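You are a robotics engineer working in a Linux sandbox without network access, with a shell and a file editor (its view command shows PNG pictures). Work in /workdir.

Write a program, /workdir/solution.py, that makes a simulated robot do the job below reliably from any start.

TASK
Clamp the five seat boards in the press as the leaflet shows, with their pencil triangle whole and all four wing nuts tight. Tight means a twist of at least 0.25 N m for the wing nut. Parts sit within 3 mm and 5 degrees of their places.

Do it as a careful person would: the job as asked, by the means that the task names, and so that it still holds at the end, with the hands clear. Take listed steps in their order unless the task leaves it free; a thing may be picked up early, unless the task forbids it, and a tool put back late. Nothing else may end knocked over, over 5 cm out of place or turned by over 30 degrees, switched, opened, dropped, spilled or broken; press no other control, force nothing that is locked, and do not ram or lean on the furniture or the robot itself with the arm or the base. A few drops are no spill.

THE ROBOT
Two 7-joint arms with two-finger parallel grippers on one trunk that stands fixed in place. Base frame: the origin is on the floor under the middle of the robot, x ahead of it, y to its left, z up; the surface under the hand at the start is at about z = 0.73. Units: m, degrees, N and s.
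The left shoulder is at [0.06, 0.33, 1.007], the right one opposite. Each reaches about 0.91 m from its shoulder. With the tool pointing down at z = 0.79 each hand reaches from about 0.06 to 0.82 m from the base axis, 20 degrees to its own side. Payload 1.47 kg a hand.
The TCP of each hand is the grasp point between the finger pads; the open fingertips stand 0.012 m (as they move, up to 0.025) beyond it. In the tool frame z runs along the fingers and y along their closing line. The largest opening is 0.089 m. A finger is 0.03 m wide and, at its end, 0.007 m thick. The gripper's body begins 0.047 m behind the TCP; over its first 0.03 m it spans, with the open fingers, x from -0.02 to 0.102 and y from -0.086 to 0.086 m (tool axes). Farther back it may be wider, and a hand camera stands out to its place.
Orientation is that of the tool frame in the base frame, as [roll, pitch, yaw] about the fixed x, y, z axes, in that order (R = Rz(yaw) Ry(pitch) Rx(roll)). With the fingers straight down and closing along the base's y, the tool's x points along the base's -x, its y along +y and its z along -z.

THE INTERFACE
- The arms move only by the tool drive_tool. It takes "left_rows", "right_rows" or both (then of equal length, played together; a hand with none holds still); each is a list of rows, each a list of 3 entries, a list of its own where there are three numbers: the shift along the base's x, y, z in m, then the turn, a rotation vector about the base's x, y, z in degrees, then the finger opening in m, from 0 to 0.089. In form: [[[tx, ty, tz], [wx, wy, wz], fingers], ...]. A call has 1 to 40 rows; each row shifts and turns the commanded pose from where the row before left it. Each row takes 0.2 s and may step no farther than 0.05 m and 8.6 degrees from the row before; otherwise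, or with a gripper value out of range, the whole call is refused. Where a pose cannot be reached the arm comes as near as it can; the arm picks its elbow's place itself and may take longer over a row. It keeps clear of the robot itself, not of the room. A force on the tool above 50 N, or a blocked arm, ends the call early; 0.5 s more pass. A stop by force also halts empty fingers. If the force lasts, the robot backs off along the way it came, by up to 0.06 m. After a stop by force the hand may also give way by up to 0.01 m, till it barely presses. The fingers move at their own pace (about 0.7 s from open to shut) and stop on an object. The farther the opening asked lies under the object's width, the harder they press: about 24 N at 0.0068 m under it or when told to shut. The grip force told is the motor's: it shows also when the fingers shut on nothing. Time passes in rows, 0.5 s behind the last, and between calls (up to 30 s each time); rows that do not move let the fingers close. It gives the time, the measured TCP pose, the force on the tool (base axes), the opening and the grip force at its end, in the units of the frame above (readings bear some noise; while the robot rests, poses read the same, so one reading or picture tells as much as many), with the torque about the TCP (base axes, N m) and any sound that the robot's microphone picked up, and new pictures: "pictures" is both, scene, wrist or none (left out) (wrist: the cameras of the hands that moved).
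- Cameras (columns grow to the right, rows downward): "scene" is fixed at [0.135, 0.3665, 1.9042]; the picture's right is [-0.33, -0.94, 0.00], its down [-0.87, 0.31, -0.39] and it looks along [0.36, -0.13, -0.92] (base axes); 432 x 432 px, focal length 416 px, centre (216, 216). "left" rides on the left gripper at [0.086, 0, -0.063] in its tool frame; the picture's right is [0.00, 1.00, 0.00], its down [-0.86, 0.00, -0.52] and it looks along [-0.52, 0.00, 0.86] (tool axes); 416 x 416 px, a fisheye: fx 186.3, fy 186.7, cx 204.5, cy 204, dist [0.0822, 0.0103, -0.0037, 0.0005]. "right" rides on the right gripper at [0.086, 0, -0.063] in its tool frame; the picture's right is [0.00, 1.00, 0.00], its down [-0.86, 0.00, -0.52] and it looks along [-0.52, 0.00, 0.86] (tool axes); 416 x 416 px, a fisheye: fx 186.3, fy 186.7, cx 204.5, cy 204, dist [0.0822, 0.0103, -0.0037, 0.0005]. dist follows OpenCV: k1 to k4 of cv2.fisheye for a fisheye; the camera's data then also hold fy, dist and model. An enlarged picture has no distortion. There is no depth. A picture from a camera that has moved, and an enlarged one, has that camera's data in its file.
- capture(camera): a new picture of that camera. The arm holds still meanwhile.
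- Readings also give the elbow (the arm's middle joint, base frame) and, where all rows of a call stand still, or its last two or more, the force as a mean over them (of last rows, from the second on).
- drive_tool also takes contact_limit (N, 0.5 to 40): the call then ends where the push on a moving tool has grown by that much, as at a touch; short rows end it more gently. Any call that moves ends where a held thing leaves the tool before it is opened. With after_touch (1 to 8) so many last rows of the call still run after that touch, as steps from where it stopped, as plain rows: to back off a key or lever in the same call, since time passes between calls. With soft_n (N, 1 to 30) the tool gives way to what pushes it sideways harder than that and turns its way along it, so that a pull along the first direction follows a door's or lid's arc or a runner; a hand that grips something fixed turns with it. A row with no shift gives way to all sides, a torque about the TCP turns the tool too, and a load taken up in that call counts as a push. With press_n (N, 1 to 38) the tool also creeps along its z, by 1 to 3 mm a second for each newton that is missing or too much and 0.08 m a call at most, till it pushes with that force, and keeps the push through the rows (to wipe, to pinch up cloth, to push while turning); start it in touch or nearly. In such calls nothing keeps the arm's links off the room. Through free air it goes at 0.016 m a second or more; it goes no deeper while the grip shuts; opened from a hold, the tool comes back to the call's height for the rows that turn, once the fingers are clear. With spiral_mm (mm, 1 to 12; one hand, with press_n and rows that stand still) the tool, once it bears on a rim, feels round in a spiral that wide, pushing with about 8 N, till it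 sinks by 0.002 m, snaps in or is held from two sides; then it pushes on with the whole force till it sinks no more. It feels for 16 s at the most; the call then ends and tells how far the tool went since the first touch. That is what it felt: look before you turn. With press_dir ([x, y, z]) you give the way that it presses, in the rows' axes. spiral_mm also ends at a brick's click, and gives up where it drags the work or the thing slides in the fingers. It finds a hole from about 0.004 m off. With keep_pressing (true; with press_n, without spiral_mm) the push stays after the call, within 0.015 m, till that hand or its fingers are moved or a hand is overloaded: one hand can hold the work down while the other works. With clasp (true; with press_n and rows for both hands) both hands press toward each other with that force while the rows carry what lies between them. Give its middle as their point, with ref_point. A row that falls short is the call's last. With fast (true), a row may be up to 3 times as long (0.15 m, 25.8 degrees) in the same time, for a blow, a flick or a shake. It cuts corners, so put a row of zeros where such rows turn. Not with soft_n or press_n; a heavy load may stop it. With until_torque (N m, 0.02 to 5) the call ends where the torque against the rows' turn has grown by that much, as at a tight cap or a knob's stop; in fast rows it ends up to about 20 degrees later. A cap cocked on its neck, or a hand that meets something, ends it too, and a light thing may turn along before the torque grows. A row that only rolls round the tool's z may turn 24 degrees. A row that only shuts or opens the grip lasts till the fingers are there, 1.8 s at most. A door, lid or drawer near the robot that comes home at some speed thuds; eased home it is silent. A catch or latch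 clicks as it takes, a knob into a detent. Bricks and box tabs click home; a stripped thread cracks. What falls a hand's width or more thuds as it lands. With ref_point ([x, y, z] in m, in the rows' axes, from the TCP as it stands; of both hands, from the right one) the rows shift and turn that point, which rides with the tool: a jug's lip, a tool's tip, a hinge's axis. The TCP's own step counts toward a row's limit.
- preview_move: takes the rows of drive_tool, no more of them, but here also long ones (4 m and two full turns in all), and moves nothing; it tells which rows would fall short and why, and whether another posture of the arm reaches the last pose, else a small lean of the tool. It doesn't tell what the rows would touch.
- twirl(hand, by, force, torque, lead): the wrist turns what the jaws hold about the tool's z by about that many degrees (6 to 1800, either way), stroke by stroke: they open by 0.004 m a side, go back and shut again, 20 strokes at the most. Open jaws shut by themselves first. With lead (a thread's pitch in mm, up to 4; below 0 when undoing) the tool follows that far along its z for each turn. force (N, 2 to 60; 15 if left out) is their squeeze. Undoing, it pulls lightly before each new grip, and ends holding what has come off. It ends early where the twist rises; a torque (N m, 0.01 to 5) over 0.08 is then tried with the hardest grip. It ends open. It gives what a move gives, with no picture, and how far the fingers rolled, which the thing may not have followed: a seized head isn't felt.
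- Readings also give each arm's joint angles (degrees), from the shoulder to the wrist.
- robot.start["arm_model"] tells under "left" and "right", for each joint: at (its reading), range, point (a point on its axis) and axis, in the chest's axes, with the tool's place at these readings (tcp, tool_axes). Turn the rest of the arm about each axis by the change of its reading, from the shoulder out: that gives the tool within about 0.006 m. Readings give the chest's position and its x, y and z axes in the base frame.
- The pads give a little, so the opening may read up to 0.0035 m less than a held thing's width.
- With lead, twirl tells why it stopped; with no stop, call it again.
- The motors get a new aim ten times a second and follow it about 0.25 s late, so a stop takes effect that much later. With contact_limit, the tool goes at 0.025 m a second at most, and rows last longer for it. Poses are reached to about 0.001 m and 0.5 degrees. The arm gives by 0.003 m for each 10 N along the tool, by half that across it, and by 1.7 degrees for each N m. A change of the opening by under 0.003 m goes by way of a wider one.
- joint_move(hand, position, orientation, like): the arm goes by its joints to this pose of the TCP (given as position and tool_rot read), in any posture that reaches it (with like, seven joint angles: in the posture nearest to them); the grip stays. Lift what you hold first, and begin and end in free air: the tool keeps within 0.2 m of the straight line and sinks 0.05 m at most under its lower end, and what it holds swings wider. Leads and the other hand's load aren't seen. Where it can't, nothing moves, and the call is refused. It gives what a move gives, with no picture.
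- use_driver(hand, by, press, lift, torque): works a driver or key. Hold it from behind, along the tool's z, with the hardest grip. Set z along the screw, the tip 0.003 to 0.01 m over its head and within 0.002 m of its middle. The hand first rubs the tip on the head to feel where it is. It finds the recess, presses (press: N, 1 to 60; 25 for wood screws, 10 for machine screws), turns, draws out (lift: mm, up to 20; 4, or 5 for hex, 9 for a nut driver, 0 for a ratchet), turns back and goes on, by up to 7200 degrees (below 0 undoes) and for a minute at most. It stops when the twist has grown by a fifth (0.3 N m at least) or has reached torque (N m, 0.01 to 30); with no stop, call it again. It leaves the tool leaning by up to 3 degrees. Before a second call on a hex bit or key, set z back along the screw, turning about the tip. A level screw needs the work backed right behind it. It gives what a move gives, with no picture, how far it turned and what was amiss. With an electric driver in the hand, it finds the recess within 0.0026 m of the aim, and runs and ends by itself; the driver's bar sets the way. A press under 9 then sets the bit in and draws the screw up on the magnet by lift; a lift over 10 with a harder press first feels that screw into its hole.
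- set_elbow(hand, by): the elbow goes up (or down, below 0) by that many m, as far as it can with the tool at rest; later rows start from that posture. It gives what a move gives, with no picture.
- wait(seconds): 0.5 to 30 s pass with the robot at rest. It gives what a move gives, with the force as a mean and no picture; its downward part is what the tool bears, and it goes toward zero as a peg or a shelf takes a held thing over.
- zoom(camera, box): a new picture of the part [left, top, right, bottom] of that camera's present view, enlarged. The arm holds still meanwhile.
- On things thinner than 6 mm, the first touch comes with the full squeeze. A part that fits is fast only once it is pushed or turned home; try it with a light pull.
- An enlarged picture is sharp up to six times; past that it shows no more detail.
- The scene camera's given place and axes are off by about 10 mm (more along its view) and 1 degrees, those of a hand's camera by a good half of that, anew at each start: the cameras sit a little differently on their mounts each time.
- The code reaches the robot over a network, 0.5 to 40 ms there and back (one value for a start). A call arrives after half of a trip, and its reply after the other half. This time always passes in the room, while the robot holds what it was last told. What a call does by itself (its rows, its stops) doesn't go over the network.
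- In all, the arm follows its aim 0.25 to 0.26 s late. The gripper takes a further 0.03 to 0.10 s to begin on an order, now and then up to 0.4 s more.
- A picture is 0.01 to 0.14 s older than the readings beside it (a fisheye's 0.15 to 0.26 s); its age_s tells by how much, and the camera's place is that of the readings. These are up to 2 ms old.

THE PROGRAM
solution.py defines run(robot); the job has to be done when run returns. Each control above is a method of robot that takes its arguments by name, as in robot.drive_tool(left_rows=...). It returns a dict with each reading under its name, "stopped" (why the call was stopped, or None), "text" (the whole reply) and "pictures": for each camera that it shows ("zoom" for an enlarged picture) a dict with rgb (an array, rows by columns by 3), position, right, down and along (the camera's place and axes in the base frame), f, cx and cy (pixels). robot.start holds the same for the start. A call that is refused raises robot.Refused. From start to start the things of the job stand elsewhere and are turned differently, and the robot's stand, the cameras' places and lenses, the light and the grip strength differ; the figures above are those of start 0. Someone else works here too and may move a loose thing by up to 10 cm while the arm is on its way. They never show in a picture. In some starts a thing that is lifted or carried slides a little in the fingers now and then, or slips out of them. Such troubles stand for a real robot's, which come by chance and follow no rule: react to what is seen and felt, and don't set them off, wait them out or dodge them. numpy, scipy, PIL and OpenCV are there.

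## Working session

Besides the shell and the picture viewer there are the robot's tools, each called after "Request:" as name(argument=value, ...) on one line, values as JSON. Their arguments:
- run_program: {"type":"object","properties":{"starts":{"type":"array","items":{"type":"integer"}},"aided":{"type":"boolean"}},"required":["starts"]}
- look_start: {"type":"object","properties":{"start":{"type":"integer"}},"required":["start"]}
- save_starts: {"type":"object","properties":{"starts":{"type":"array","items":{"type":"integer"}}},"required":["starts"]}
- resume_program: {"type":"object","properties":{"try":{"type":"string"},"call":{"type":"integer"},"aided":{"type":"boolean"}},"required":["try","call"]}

Start 0 reads:
clock: 0.0
left_position: [0.4366, 0.3074, 1.0397]
left_tool_rot: [180.0, 0.0, 180.0]
left_ft_force: [0.8, -0.5, 0.5]
left_wrist_torque: [0.02, -0.03, -0.01]
left_width: 0.0888
left_gripper_force: 0.0
left_joint angles: [51.5, -26.8, -39.2, 124.2, -17.0, 77.7, -160.9]
left_elbow: [0.0257, 0.4266, 1.2858]
right_position: [0.3874, -0.057, 1.0921]
right_tool_rot: [180.0, 0.0, 180.0]
right_ft_force: [-0.2, 0.1, -0.2]
right_wrist_torque: [0.02, 0.01, 0.02]
right_width: 0.089
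right_gripper_force: 0.1
right_joint angles: [35.4, -10.0, 3.9, 107.1, 0.7, 82.8, -140.8]
right_elbow: [0.0581, -0.3282, 1.3054]
chest position: [0.0001, -0.0001, 1.0069]
chest axes: [[1.0, -0.0002, 0.0], [0.0002, 1.0, 0.0], [0.0, 0.0, 1.0]]
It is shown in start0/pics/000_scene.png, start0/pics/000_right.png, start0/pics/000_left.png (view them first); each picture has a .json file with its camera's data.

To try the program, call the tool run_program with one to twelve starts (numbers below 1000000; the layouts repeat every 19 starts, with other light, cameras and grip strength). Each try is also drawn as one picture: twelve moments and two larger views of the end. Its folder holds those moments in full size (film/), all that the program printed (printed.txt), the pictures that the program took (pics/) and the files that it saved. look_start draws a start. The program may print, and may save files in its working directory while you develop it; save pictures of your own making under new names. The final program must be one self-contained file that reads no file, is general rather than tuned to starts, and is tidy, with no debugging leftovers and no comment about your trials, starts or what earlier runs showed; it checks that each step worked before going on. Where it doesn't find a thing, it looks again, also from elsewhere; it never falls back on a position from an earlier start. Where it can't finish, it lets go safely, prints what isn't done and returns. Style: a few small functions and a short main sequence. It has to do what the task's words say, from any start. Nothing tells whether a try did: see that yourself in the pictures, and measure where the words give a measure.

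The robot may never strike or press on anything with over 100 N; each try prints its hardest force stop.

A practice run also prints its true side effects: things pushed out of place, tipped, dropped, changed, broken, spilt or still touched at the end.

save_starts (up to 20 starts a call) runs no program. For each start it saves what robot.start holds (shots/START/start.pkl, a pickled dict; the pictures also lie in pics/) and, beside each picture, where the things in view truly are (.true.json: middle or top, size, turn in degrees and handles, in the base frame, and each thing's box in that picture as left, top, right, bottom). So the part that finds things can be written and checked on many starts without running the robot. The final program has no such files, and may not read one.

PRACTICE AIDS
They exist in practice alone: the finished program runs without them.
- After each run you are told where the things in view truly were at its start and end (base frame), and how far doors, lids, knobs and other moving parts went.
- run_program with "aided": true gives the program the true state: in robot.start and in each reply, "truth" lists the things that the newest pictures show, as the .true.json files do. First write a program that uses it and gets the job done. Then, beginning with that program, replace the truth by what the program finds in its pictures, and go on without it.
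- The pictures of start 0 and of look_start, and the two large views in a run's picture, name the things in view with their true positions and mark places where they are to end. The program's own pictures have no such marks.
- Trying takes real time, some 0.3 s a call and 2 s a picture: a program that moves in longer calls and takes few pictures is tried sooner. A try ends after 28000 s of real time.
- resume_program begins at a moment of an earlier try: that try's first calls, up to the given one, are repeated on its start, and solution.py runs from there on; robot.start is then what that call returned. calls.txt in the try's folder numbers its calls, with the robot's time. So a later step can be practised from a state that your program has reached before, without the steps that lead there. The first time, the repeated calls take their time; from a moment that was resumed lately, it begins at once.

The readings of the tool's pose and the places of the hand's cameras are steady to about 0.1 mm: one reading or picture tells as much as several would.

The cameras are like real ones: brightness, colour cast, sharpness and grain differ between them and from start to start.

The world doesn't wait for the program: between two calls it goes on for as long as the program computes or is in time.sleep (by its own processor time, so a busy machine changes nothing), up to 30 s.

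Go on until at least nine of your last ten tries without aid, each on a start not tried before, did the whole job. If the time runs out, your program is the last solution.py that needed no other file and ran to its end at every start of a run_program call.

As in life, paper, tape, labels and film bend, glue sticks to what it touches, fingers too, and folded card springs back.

```bash
cd /workdir; ls -laR . | head -50; cat start0/pics/*.json; nproc; free -g; python -V
```

```text
.:
total 16
drwxr-xr-x  4 agent agent 4096 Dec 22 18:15 .
drwxr-xr-x 22 root  root  4096 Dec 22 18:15 ..
drwxr-xr-x  2 agent agent 4096 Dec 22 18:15 pics
drwxr-xr-x  3 agent agent 4096 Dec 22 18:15 start0

./pics:
total 8
drwxr-xr-x 2 agent agent 4096 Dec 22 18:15 .
drwxr-xr-x 4 agent agent 4096 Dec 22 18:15 ..

./start0:
total 12
drwxr-xr-x 3 agent agent 4096 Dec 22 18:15 .
drwxr-xr-x 4 agent agent 4096 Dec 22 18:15 ..
drwxr-xr-x 2 agent agent 4096 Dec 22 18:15 pics

./start0/pics:
total 824
drwxr-xr-x 2 agent agent   4096 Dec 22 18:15 .
drwxr-xr-x 3 agent agent   4096 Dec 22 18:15 ..
-rw-r--r-- 1 agent agent    270 Jan  1  1970 000_left.json
-rw-r--r-- 1 agent agent 247728 Jan  1  1970 000_left.png
-rw-r--r-- 1 agent agent    270 Jan  1  1970 000_right.json
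-rw-r--r-- 1 agent agent 254645 Jan  1  1970 000_right.png
-rw-r--r-- 1 agent agent    197 Jan  1  1970 000_scene.json
-rw-r--r-- 1 agent agent 311727 Jan  1  1970 000_scene.png
{"position": [0.3506, 0.3063, 1.1016], "right": [0.0004, 1.0, -0.0005], "down": [0.8554, -0.0, 0.5179], "along": [0.5179, -0.0007, -0.8554], "f": 186.3, "cx": 204.5, "cy": 204.0, "fy": 186.7, "dist": [0.0822, 0.0103, -0.0037, 0.0005], "model": "fisheye", "age_s": 0.186}{"position": [0.3005, -0.0562, 1.1562], "right": [0.0004, 1.0, -0.0008], "down": [0.8554, -0.0, 0.5179], "along": [0.5179, -0.001, -0.8554], "f": 186.3, "cx": 204.5, "cy": 204.0, "fy": 186.7, "dist": [0.0822, 0.0103, -0.0037, 0.0005], "model": "fisheye", "age_s": 0.199}{"position": [0.135, 0.3665, 1.9042], "right": [-0.333, -0.9429, 0.0], "down": [-0.8699, 0.3072, -0.3859], "along": [0.3639, -0.1285, -0.9225], "f": 416.2, "cx": 216.0, "cy": 216.0, "age_s": 0.046}2
               total        used        free      shared  buff/cache   available
Mem:               3           0           3           0           0           3
Swap:              0           0           0
Python 3.13.15
```

View /workdir/start0/pics/000_scene.png

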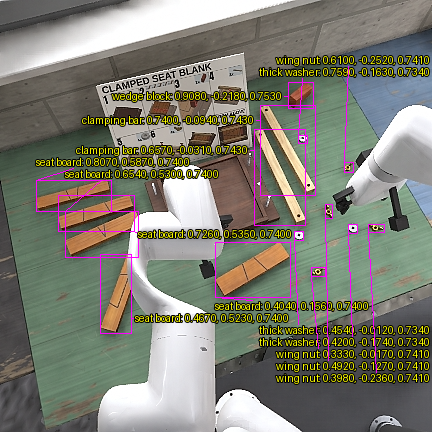

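View /workdir/start0/pics/000_right.png

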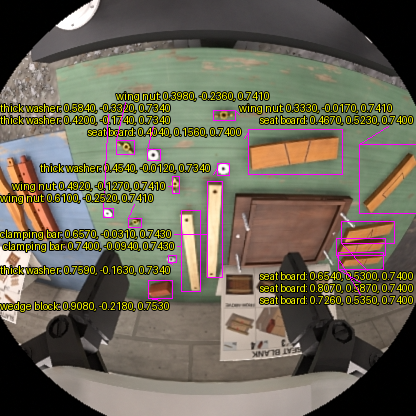

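View /workdir/start0/pics/000_left.png

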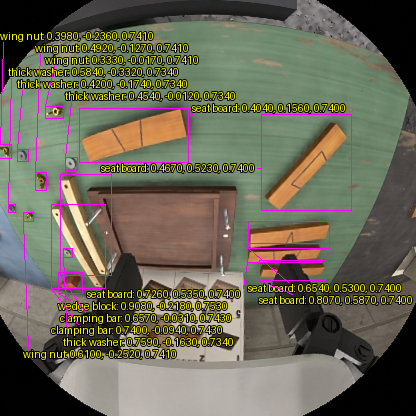

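Request:
save_starts(starts=[0,1,2,3,4,5,6,7,8,9,10,11,12,13,14,15,16,17,18])

```text
shots/0: start.pkl, pics/000_scene.true.json, pics/000_right.true.json, pics/000_left.true.json
shots/1: start.pkl, pics/000_scene.true.json, pics/000_right.true.json, pics/000_left.true.json
shots/2: start.pkl, pics/000_scene.true.json, pics/000_right.true.json, pics/000_left.true.json
shots/3: start.pkl, pics/000_scene.true.json, pics/000_right.true.json, pics/000_left.true.json
shots/4: start.pkl, pics/000_scene.true.json, pics/000_right.true.json, pics/000_left.true.json
shots/5: start.pkl, pics/000_scene.true.json, pics/000_right.true.json, pics/000_left.true.json
shots/6: start.pkl, pics/000_scene.true.json, pics/000_right.true.json, pics/000_left.true.json
shots/7: start.pkl, pics/000_scene.true.json, pics/000_right.true.json, pics/000_left.true.json
shots/8: start.pkl, pics/000_scene.true.json, pics/000_right.true.json, pics/000_left.true.json
shots/9: start.pkl, pics/000_scene.true.json, pics/000_right.true.json, pics/000_left.true.json
shots/10: start.pkl, pics/000_scene.true.json, pics/000_right.true.json, pics/000_left.true.json
shots/11: start.pkl, pics/000_scene.true.json, pics/000_right.true.json, pics/000_left.true.json
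shots/12: start.pkl, pics/000_scene.true.json, pics/000_right.true.json, pics/000_left.true.json
shots/13: start.pkl, pics/000_scene.true.json, pics/000_right.true.json, pics/000_left.true.json
shots/14: start.pkl, pics/000_scene.true.json, pics/000_right.true.json, pics/000_left.true.json
shots/15: start.pkl, pics/000_scene.true.json, pics/000_right.true.json, pics/000_left.true.json
shots/16: start.pkl, pics/000_scene.true.json, pics/000_right.true.json, pics/000_left.true.json
shots/17: start.pkl, pics/000_scene.true.json, pics/000_right.true.json, pics/000_left.true.json
shots/18: start.pkl, pics/000_scene.true.json, pics/000_right.true.json, pics/000_left.true.json
```

```bash
cd /workdir; ls -R shots | head -30; ls pics | head; cat shots/0/*scene*.true.json; pip list 2>/dev/null
```

```text
shots:
0
1
10
11
12
13
14
15
16
17
18
2
3
4
5
6
7
8
9

shots/0:
pics
start.pkl

shots/0/pics:
000_left.json
000_left.png
000_left.true.json
000_right.jsoncat: 'shots/0/*scene*.true.json': No such file or directory
```

```bash
cd /workdir; cat shots/0/pics/000_scene.true.json; echo; cat shots/0/pics/000_left.true.json; python -c "
import pickle,pprint
d=pickle.load(open('shots/0/start.pkl','rb'))
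for k,v in d.items():
    if k!='pictures': print(k,':',v)
for k,v in d['pictures'].items(): print(k,{a:b for a,b in v.items() if a!='rgb'})
"; python -c "
import numpy,scipy,cv2,PIL;print(numpy.__version__,scipy.__version__,cv2.__version__,PIL.__version__)"; python -c "import matplotlib"; python -c "import mujoco"; python -c "import torch"; which gcc
```

```text
{"time_s": 0.0, "things": [{"name": "seat board", "centre": [0.654, 0.53, 0.74], "size": [0.048, 0.22, 0.02], "yaw": 6.0, "tilt": 0, "foot_top_z": [0.73, 0.75], "box": [65, 211, 138, 257]}, {"name": "seat board", "centre": [0.807, 0.587, 0.74], "size": [0.036, 0.22, 0.02], "yaw": -3.0, "tilt": 0, "foot_top_z": [0.73, 0.75], "box": [36, 180, 111, 211]}, {"name": "seat board", "centre": [0.404, 0.156, 0.74], "size": [0.052, 0.22, 0.02], "yaw": -169.0, "tilt": 0, "foot_top_z": [0.73, 0.75], "box": [215, 242, 290, 297]}, {"name": "seat board", "centre": [0.726, 0.535, 0.74], "size": [0.04, 0.22, 0.02], "yaw": 180.0, "tilt": 0, "foot_top_z": [0.73, 0.75], "box": [58, 195, 134, 231]}, {"name": "seat board", "centre": [0.467, 0.523, 0.74], "size": [0.044, 0.22, 0.02], "yaw": -125.0, "tilt": 0, "foot_top_z": [0.73, 0.75], "box": [100, 254, 131, 333]}, {"name": "wedge block", "centre": [0.908, -0.218, 0.753], "size": [0.03, 0.08, 0.046], "yaw": 23.0, "tilt": 0, "foot_top_z": [0.73, 0.776], "box": [288, 82, 313, 108]}, {"name": "clamping bar", "centre": [0.657, -0.031, 0.743], "size": [0.338, 0.03, 0.026], "yaw": 0.0, "tilt": 0, "foot_top_z": [0.73, 0.756], "box": [254, 129, 305, 225]}, {"name": "clamping bar", "centre": [0.74, -0.094, 0.743], "size": [0.338, 0.03, 0.026], "yaw": 3.0, "tilt": 0, "foot_top_z": [0.73, 0.756], "box": [260, 105, 315, 195]}, {"name": "thick washer", "centre": [0.759, -0.163, 0.734], "size": [0.026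, 0.026, 0.008], "yaw": 165.0, "tilt": 0, "foot_top_z": [0.73, 0.738], "box": [298, 135, 307, 143]}, {"name": "thick washer", "centre": [0.454, -0.012, 0.734], "size": [0.026, 0.026, 0.008], "yaw": -164.0, "tilt": 0, "foot_top_z": [0.73, 0.738], "box": [294, 231, 303, 240]}, {"name": "thick washer", "centre": [0.42, -0.174, 0.734], "size": [0.026, 0.026, 0.008], "yaw": -110.0, "tilt": 0, "foot_top_z": [0.73, 0.738], "box": [348, 224, 357, 233]}, {"name": "thick washer", "centre": [0.584, -0.332, 0.734], "size": [0.026, 0.026, 0.008], "yaw": -67.0, "tilt": 0, "foot_top_z": [0.73, 0.738]}, {"name": "wing nut", "centre": [0.333, -0.017, 0.741], "size": [0.044, 0.017, 0.022], "yaw": 95.0, "tilt": 0, "foot_top_z": [0.73, 0.752], "box": [311, 267, 325, 276]}, {"name": "wing nut", "centre": [0.61, -0.252, 0.741], "size": [0.044, 0.017, 0.022], "yaw": -63.0, "tilt": 0, "foot_top_z": [0.73, 0.752], "box": [344, 162, 353, 172]}, {"name": "wing nut", "centre": [0.492, -0.127, 0.741], "size": [0.044, 0.017, 0.022], "yaw": 174.0, "tilt": 0, "foot_top_z": [0.73, 0.752], "box": [325, 204, 332, 218]}, {"name": "wing nut", "centre": [0.398, -0.236, 0.741], "size": [0.044, 0.017, 0.022], "yaw": 53.0, "tilt": 0, "foot_top_z": [0.73, 0.752], "box": [368, 224, 384, 232]}]}
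{"time_s": 0.0, "things": [{"name": "seat board", "centre": [0.654, 0.53, 0.74], "size": [0.048, 0.22, 0.02], "yaw": 6.0, "tilt": 0, "foot_top_z": [0.73, 0.75], "box": [248, 221, 329, 248]}, {"name": "seat board", "centre": [0.807, 0.587, 0.74], "size": [0.036, 0.22, 0.02], "yaw": -3.0, "tilt": 0, "foot_top_z": [0.73, 0.75], "box": [259, 260, 325, 280]}, {"name": "seat board", "centre": [0.404, 0.156, 0.74], "size": [0.052, 0.22, 0.02], "yaw": -169.0, "tilt": 0, "foot_top_z": [0.73, 0.75], "box": [79, 108, 188, 162]}, {"name": "seat board", "centre": [0.726, 0.535, 0.74], "size": [0.04, 0.22, 0.02], "yaw": 180.0, "tilt": 0, "foot_top_z": [0.73, 0.75], "box": [247, 243, 321, 262]}, {"name": "seat board", "centre": [0.467, 0.523, 0.74], "size": [0.044, 0.22, 0.02], "yaw": -125.0, "tilt": 0, "foot_top_z": [0.73, 0.75], "box": [261, 114, 351, 210]}, {"name": "wedge block", "centre": [0.908, -0.218, 0.753], "size": [0.03, 0.08, 0.046], "yaw": 23.0, "tilt": 0, "foot_top_z": [0.73, 0.776], "box": [58, 272, 82, 293]}, {"name": "clamping bar", "centre": [0.657, -0.031, 0.743], "size": [0.338, 0.03, 0.026], "yaw": 0.0, "tilt": 0, "foot_top_z": [0.73, 0.756], "box": [60, 174, 111, 275]}, {"name": "clamping bar", "centre": [0.74, -0.094, 0.743], "size": [0.338, 0.03, 0.026], "yaw": 3.0, "tilt": 0, "foot_top_z": [0.73, 0.756], "box": [51, 204, 105, 288]}, {"name": "thick washer", "centre": [0.759, -0.163, 0.734], "size": [0.026, 0.026, 0.008], "yaw": 165.0, "tilt": 0, "foot_top_z": [0.73, 0.738], "box": [63, 248, 72, 257]}, {"name": "thick washer", "centre": [0.454, -0.012, 0.734], "size": [0.026, 0.026, 0.008], "yaw": -164.0, "tilt": 0, "foot_top_z": [0.73, 0.738], "box": [65, 157, 77, 170]}, {"name": "thick washer", "centre": [0.42, -0.174, 0.734], "size": [0.026, 0.026, 0.008], "yaw":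 -110.0, "tilt": 0, "foot_top_z": [0.73, 0.738], "box": [17, 149, 28, 161]}, {"name": "thick washer", "centre": [0.584, -0.332, 0.734], "size": [0.026, 0.026, 0.008], "yaw": -67.0, "tilt": 0, "foot_top_z": [0.73, 0.738], "box": [8, 204, 15, 212]}, {"name": "wing nut", "centre": [0.333, -0.017, 0.741], "size": [0.044, 0.017, 0.022], "yaw": 95.0, "tilt": 0, "foot_top_z": [0.73, 0.752], "box": [45, 106, 63, 118]}, {"name": "wing nut", "centre": [0.61, -0.252, 0.741], "size": [0.044, 0.017, 0.022], "yaw": -63.0, "tilt": 0, "foot_top_z": [0.73, 0.752], "box": [23, 212, 33, 221]}, {"name": "wing nut", "centre": [0.492, -0.127, 0.741], "size": [0.044, 0.017, 0.022], "yaw": 174.0, "tilt": 0, "foot_top_z": [0.73, 0.752], "box": [35, 172, 46, 190]}, {"name": "wing nut", "centre": [0.398, -0.236, 0.741], "size": [0.044, 0.017, 0.022], "yaw": 53.0, "tilt": 0, "foot_top_z": [0.73, 0.752], "box": [-4, 144, 11, 158]}]}stopped : None
text : clock: 0.0
left_position: [0.4366, 0.3074, 1.0397]
left_tool_rot: [180.0, 0.0, 180.0]
left_ft_force: [0.8, -0.5, 0.5]
left_wrist_torque: [0.02, -0.03, -0.01]
left_width: 0.0888
left_gripper_force: 0.0
left_joint angles: [51.5, -26.8, -39.2, 124.2, -17.0, 77.7, -160.9]
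left_elbow: [0.0257, 0.4266, 1.2858]
right_position: [0.3874, -0.057, 1.0921]
right_tool_rot: [180.0, 0.0, 180.0]
right_ft_force: [-0.2, 0.1, -0.2]
right_wrist_torque: [0.02, 0.01, 0.02]
right_width: 0.089
right_gripper_force: 0.1
right_joint angles: [35.4, -10.0, 3.9, 107.1, 0.7, 82.8, -140.8]
right_elbow: [0.0581, -0.3282, 1.3054]
chest position: [0.0001, -0.0001, 1.0069]
chest axes: [[1.0, -0.0002, 0.0], [0.0002, 1.0, 0.0], [0.0, 0.0, 1.0]]
clock : 0.0
left_position : [0.4366, 0.3074, 1.0397]
left_tool_rot : [180.0, 0.0, 180.0]
left_ft_force : [0.8, -0.5, 0.5]
left_wrist_torque : [0.02, -0.03, -0.01]
left_width : 0.0888
left_gripper_force : 0.0
left_joint angles : [51.5, -26.8, -39.2, 124.2, -17.0, 77.7, -160.9]
left_elbow : [0.0257, 0.4266, 1.2858]
right_position : [0.3874, -0.057, 1.0921]
right_tool_rot : [180.0, 0.0, 180.0]
right_ft_force : [-0.2, 0.1, -0.2]
right_wrist_torque : [0.02, 0.01, 0.02]
right_width : 0.089
right_gripper_force : 0.1
right_joint angles : [35.4, -10.0, 3.9, 107.1, 0.7, 82.8, -140.8]
right_elbow : [0.0581, -0.3282, 1.3054]
chest position : [0.0001, -0.0001, 1.0069]
chest axes : [[1.0, -0.0002, 0.0], [0.0002, 1.0, 0.0], [0.0, 0.0, 1.0]]
arm_model : {'left': {'at': [51.47, -26.83, -39.22, 124.19, -16.98, 77.75, -160.9], 'range': [[-175.0, 175.0], [-116.0, 118.0], [-175.0, 175.0], [-3.0, 181.0], [-175.0, 175.0], [-95.0, 178.0], [-175.0, 175.0]], 'point': [[0.06, 0.33, 0.0], [0.06, 0.33, 0.0], [-0.0224, 0.4334, 0.2615], [0.0262, 0.4257, 0.2798], [0.3647, 0.3324, 0.2795], [0.3647, 0.3324, 0.2795], [0.4365, 0.3075, 0.1825]], 'axis': [[0.0, 0.0, -1.0], [0.7823, 0.623, 0.0], [0.2811, -0.353, -0.8924], [0.2546, 0.924, -0.2853], [-0.9233, 0.32, 0.2123], [0.3275, 0.9449, 0.0001], [0.0, -0.0002, 1.0]], 'slides': [False, False, False, False, False, False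, False], 'tcp': [0.4365, 0.3075, 0.0327], 'tool_axes': [[-1.0, 0.0002, 0.0], [0.0002, 1.0, 0.0002], [0.0, 0.0002, -1.0]]}, 'right': {'at': [35.43, -10.01, 3.94, 107.14, 0.69, 82.85, -140.76], 'range': [[-175.0, 175.0], [-116.0, 118.0], [-175.0, 175.0], [-3.0, 181.0], [-175.0, 175.0], [-95.0, 178.0], [-175.0, 175.0]], 'point': [[0.06, -0.33, 0.0], [0.06, -0.33, 0.0], [0.0185, -0.3595, 0.2885], [0.0584, -0.3267, 0.2976], [0.3286, -0.105, 0.3319], [0.3286, -0.105, 0.3319], [0.3875, -0.0569, 0.2349]], 'axis': [[0.0, 0.0, 1.0], [-0.5797, 0.8148, 0.0], [-0.1417, -0.1008, 0.9848], [-0.6334, 0.7737, -0.0119], [0.7687, 0.6274, -0.1245], [-0.6323, 0.7747, 0.0], [0.0, 0.0, -1.0]], 'slides': [False, False, False, False, False, False, False], 'tcp': [0.3875, -0.0569, 0.0851], 'tool_axes': [[-1.0, 0.0002, 0.0], [0.0002, 1.0, 0.0], [0.0, 0.0, -1.0]]}}
scene {'position': array([0.135 , 0.3665, 1.9042]), 'right': array([-0.333 , -0.9429,  0.    ]), 'down': array([-0.8699,  0.3072, -0.3859]), 'along': array([ 0.3639, -0.1285, -0.9225]), 'f': 416.2, 'cx': 216.0, 'cy': 216.0, 'age_s': 0.046}
right {'position': array([ 0.3005, -0.0562,  1.1562]), 'right': array([ 4.e-04,  1.e+00, -8.e-04]), 'down': array([ 0.8554, -0.    ,  0.5179]), 'along': array([ 0.5179, -0.001 , -0.8554]), 'f': 186.3, 'cx': 204.5, 'cy': 204.0, 'fy': 186.7, 'dist': array([ 0.0822,  0.0103, -0.0037,  0.0005]), 'model': 'fisheye', 'age_s': 0.199}
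left {'position': array([0.3506, 0.3063, 1.1016]), 'right': array([ 4.e-04,  1.e+00, -5.e-04]), 'down': array([ 0.8554, -0.    ,  0.5179]), 'along': array([ 5.179e-01, -7.000e-04, -8.554e-01]), 'f': 186.3, 'cx': 204.5, 'cy': 204.0, 'fy': 186.7, 'dist': array([ 0.0822,  0.0103, -0.0037,  0.0005]), 'model': 'fisheye', 'age_s': 0.186}
2.3.5 1.16.1 4.12.0 12.3.0Traceback (most recent call last):
  File "<string>", line 1, in <module>
    import matplotlib
ModuleNotFoundError: No module named 'matplotlib'
Traceback (most recent call last):
  File "<string>", line 1, in <module>
    import torch
ModuleNotFoundError: No module named 'torch'
which: no gcc in (/usr/local/sbin:/usr/local/bin:/usr/sbin:/usr/bin:/sbin:/bin)
```

```bash
cd /workdir; cat > solution.py <<'E'
from PIL import Image
import numpy as np
def run(robot):
    def z(cam, box, n):
        r = robot.zoom(camera=cam, box=box)
        p = r['pictures']['zoom']
        print(n, p['rgb'].shape, {k:v for k,v in p.items() if k!='rgb'})
        print(r['text'])
        Image.fromarray(p['rgb']).save(n+'.png')
    r=robot.drive_tool(left_rows=[[[-0.01,0.04,0.0],[0,0,0],0.089]]*8, pictures='both')
    print(r['text'])
    z('scene',[95,30,255,190],'leaf')
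    z('scene',[98,60,178,140],'leaf1')
    z('scene',[172,45,252,125],'leaf2')
    z('scene',[98,100,178,180],'leaf3')
    z('scene',[172,90,252,170],'leaf4')
    z('scene',[140,130,290,280],'press')
    z('scene',[30,160,150,280],'boards')
    z('right',[220,180,360,320],'pressr')
    z('right',[100,100,240,240],'small')
E
```

```text
(no output)
```

Request:
run_program(starts=[0])

```text
start 0: the program ran to its end; ended at 3 s after 10 calls; force stops 0; side effects: none; picture: runs/002_start0/film.png
truly, at the start (base frame, m): seat board middle [0.654, 0.53, 0.74], turned 6.0 degrees; seat board middle [0.807, 0.587, 0.74], turned -3.0 degrees; seat board middle [0.404, 0.156, 0.74], turned -169.0 degrees; seat board middle [0.726, 0.535, 0.74], turned 180.0 degrees; seat board middle [0.467, 0.523, 0.74], turned -125.0 degrees; wedge block middle [0.908, -0.218, 0.753], turned 23.0 degrees; clamping bar middle [0.657, -0.031, 0.743], turned 0.0 degrees; clamping bar middle [0.74, -0.094, 0.743], turned 3.0 degrees; thick washer middle [0.759, -0.163, 0.734], turned 165.0 degrees; thick washer middle [0.454, -0.012, 0.734], turned -164.0 degrees; thick washer middle [0.42, -0.174, 0.734], turned -110.0 degrees; thick washer middle [0.584, -0.332, 0.734], turned -67.0 degrees; wing nut middle [0.333, -0.017, 0.741], turned 95.0 degrees; wing nut middle [0.61, -0.252, 0.741], turned -63.0 degrees; wing nut middle [0.492, -0.127, 0.741], turned 174.0 degrees; wing nut middle [0.398, -0.236, 0.741], turned 53.0 degrees
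truly, at the end (base frame, m): seat board middle [0.654, 0.53, 0.74], turned 6.0 degrees; seat board middle [0.807, 0.587, 0.74], turned -3.0 degrees; seat board middle [0.404, 0.156, 0.74], turned -169.0 degrees; seat board middle [0.726, 0.535, 0.74], turned 180.0 degrees; seat board middle [0.467, 0.523, 0.74], turned -125.0 degrees; wedge block middle [0.908, -0.218, 0.753], turned 23.0 degrees; clamping bar middle [0.657, -0.031, 0.743], turned 0.0 degrees; clamping bar middle [0.74, -0.094, 0.743], turned 3.0 degrees; thick washer middle [0.759, -0.163, 0.734], turned 165.0 degrees; thick washer middle [0.454, -0.012, 0.734], turned -164.0 degrees; thick washer middle [0.42, -0.174, 0.734], turned -110.0 degrees; thick washer middle [0.584, -0.332, 0.734], turned -67.0 degrees; wing nut middle [0.333, -0.017, 0.741], turned 95.0 degrees; wing nut middle [0.61, -0.252, 0.741], turned -63.0 degrees; wing nut middle [0.492, -0.127, 0.741], turned 174.0 degrees; wing nut middle [0.398, -0.236, 0.741], turned 53.0 degrees
'cy': 502.2, 'age_s': 0.037}
2.70 times; it has an f, cx and cy of its own
leaf1 (432, 432, 3) {'position': array([0.135 , 0.3665, 1.9042]), 'right': array([-0.333 , -0.9429,  0.    ]), 'down': array([-0.8699,  0.3072, -0.3859]), 'along': array([ 0.3639, -0.1285, -0.9225]), 'f': 2247.3, 'cx': 637.2, 'cy': 842.4, 'age_s': 0.046}
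5.40 times; it has an f, cx and cy of its own
leaf2 (432, 432, 3) {'position': array([0.135 , 0.3665, 1.9042]), 'right': array([-0.333 , -0.9429,  0.    ]), 'down': array([-0.8699,  0.3072, -0.3859]), 'along': array([ 0.3639, -0.1285, -0.9225]), 'f': 2247.3, 'cx': 237.6, 'cy': 923.4, 'age_s': 0.046}
5.40 times; it has an f, cx and cy of its own
leaf3 (432, 432, 3) {'position': array([0.135 , 0.3665, 1.9042]), 'right': array([-0.333 , -0.9429,  0.    ]), 'down': array([-0.8699,  0.3072, -0.3859]), 'along': array([ 0.3639, -0.1285, -0.9225]), 'f': 2247.3, 'cx': 637.2, 'cy': 626.4, 'age_s': 0.046}
5.40 times; it has an f, cx and cy of its own
leaf4 (432, 432, 3) {'position': array([0.135 , 0.3665, 1.9042]), 'right': array([-0.333 , -0.9429,  0.    ]), 'down': array([-0.8699,  0.3072, -0.3859]), 'along': array([ 0.3639, -0.1285, -0.9225]), 'f': 2247.3, 'cx': 237.6, 'cy': 680.4, 'age_s': 0.023}
5.40 times; it has an f, cx and cy of its own
press (432, 432, 3) {'position': array([0.135 , 0.3665, 1.9042]), 'right': array([-0.333 , -0.9429,  0.    ]), 'down': array([-0.8699,  0.3072, -0.3859]), 'along': array([ 0.3639, -0.1285, -0.9225]), 'f': 1198.6, 'cx': 218.9, 'cy': 247.7, 'age_s': 0.023}
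2.88 times; it has an f, cx and cy of its own
boards (432, 432, 3) {'position': array([0.135 , 0.3665, 1.9042]), 'right': array([-0.333 , -0.9429,  0.    ]), 'down': array([-0.8699,  0.3072, -0.3859]), 'along': array([ 0.3639, -0.1285, -0.9225]), 'f': 1498.2, 'cx': 669.6, 'cy': 201.6, 'age_s': 0.032}
3.60 times; it has an f, cx and cy of its own
pressr (416, 416, 3) {'position': array([ 0.3005, -0.0561,  1.1562]), 'right': array([ 4.e-04,  1.e+00, -8.e-04]), 'down': array([8.554e-01, 1.000e-04, 5.179e-01]), 'along': array([ 0.5179, -0.0009, -0.8554]), 'f': 390.3, 'cx': -32.8, 'cy': 71.3, 'age_s': 0.186}
2.10 times; it has an f, cx and cy of its own
small (416, 416, 3) {'position': array([ 0.3005, -0.0561,  1.1562]), 'right': array([ 3.e-04,  1.e+00, -8.e-04]), 'down': array([8.554e-01, 1.000e-04, 5.179e-01]), 'along': array([ 0.5179, -0.0009, -0.8554]), 'f': 475.7, 'cx': 316.5, 'cy': 314.8, 'age_s': 0.186}
2.55 times; it has an f, cx and cy of its own
```

```bash
cd /workdir; ls -R runs/002_start0; cat runs/002_start0/calls.txt; head -30 runs/002_start0/printed.txt; cat > mont.py <<'E'
import sys
from PIL import Image, ImageDraw
def mont(files,out,cols=2,scale=1.0,label=True):
    ims=[Image.open(f).convert('RGB') for f in files]
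    ims=[i.resize((int(i.width*scale),int(i.height*scale)),Image.LANCZOS) for i in ims]
    w=max(i.width for i in ims);h=max(i.height for i in ims)
    rows=(len(ims)+cols-1)//cols
    M=Image.new('RGB',(w*cols,h*rows))
    for k,i in enumerate(ims):
        M.paste(i,((k%cols)*w,(k//cols)*h))
        if label: ImageDraw.Draw(M).text(((k%cols)*w+2,(k//cols)*h+2),'/'.join(files[k].split('/')[-3:]),fill=(255,0,255))
    M.save(out)
if __name__=='__main__':
    mont(sys.argv[4:],sys.argv[1],int(sys.argv[2]),float(sys.argv[3]))
E
cd runs/002_start0; python ../../mont.py /workdir/m.png 2 1.6 leaf1.png leaf2.png leaf3.png leaf4.png;python ../../mont.py /workdir/m2.png 3 1.3 leaf.png press.png boards.png pressr.png small.png
```

```text
runs/002_start0:
boards.png
calls.txt
film
film.png
leaf.png
leaf1.png
leaf2.png
leaf3.png
leaf4.png
pics
press.png
pressr.png
printed.txt
small.png
solution.py

runs/002_start0/film:
00_0s.png
01_0s.png
02_0s.png
03_2s.png
04_2s.png
05_2s.png
06_2s.png
07_2s.png
08_2s.png
09_3s.png
10_3s.png
11_3s.png

runs/002_start0/pics:
000_left.json
000_left.png
000_right.json
000_right.png
000_scene.json
000_scene.png
001_left.json
001_left.png
001_scene.json
001_scene.png
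002_zoom.json
002_zoom.png
003_zoom.json
003_zoom.png
004_zoom.json
004_zoom.png
005_zoom.json
005_zoom.png
006_zoom.json
006_zoom.png
007_zoom.json
007_zoom.png
008_zoom.json
008_zoom.png
009_zoom.json
009_zoom.png
010_zoom.json
010_zoom.png
1 2.1 s drive_tool
2 2.2 s zoom
3 2.3 s zoom
4 2.4 s zoom
5 2.5 s zoom
6 2.6 s zoom
7 2.7 s zoom
8 2.8 s zoom
9 2.9 s zoom
10 3.0 s zoom
clock: 2.1
left_position: [0.3561, 0.6283, 1.0394]
left_tool_rot: [-179.8, 0.1, 179.9]
left_ft_force: [1.1, -0.7, -0.3]
left_wrist_torque: [0.01, 0.01, 0.02]
left_width: 0.0888
left_gripper_force: 0.0
left_joint angles: [62.6, -73.3, -57.0, 110.8, -60.2, 112.5, -175.5]
left_elbow: [-0.0261, 0.59, 1.1164]
right_position: [0.3875, -0.0574, 1.0921]
right_tool_rot: [180.0, 0.0, 180.0]
right_ft_force: [0.5, -0.5, -0.1]
right_wrist_torque: [0.03, 0.01, 0.02]
right_width: 0.089
right_gripper_force: 0.0
right_joint angles: [35.4, -10.1, 3.9, 107.2, 0.7, 82.8, -140.8]
right_elbow: [0.0581, -0.3282, 1.3054]
left joints allow a turn about the tool's z of: [0.0, -360.0]
chest position: [0.0001, -0.0003, 1.0069]
chest axes: [[1.0, 0.0, 0.0], [0.0, 1.0, 0.0002], [0.0, -0.0002, 1.0]]
leaf (432, 432, 3) {'position': array([0.135 , 0.3665, 1.9042]), 'right': array([-0.333 , -0.9429,  0.    ]), 'down': array([-0.8699,  0.3072, -0.3859]), 'along': array([ 0.3639, -0.1285, -0.9225]), 'f': 1123.7, 'cx': 326.7, 'cy': 502.2, 'age_s': 0.037}
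2.70 times; it has an f, cx and cy of its own
leaf1 (432, 432, 3) {'position': array([0.135 , 0.3665, 1.9042]), 'right': array([-0.333 , -0.9429,  0.    ]), 'down': array([-0.8699,  0.3072, -0.3859]), 'along': array([ 0.3639, -0.1285, -0.9225]), 'f': 2247.3, 'cx': 637.2, 'cy': 842.4, 'age_s': 0.046}
5.40 times; it has an f, cx and cy of its own
leaf2 (432, 432, 3) {'position': array([0.135 , 0.3665, 1.9042]), 'right': array([-0.333 , -0.9429,  0.    ]), 'down': array([-0.8699,  0.3072, -0.3859]), 'along': array([ 0.3639, -0.1285, -0.9225]), 'f': 2247.3, 'cx': 237.6, 'cy': 923.4, 'age_s': 0.046}
5.40 times; it has an f, cx and cy of its own
leaf3 (432, 432, 3) {'position': array([0.135 , 0.3665, 1.9042]), 'right': array([-0.333 , -0.9429,  0.    ]), 'down': array([-0.8699,  0.3072, -0.3859]), 'along': array([ 0.3639, -0.1285, -0.9225]), 'f': 2247.3, 'cx': 637.2, 'cy': 626.4, 'age_s': 0.046}
5.40 times; it has an f, cx and cy of its own
leaf4 (432, 432, 3) {'position': array([0.135 , 0.3665, 1.9042]), 'right': array([-0.333 , -0.9429,  0.    ]), 'down': array([-0.8699,  0.3072, -0.3859]), 'along': array([ 0.3639, -0.1285, -0.9225]), 'f': 2247.3, 'cx': 237.6, 'cy': 680.4, 'age_s': 0.023}
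5.40 times; it has an f, cx and cy of its own
```

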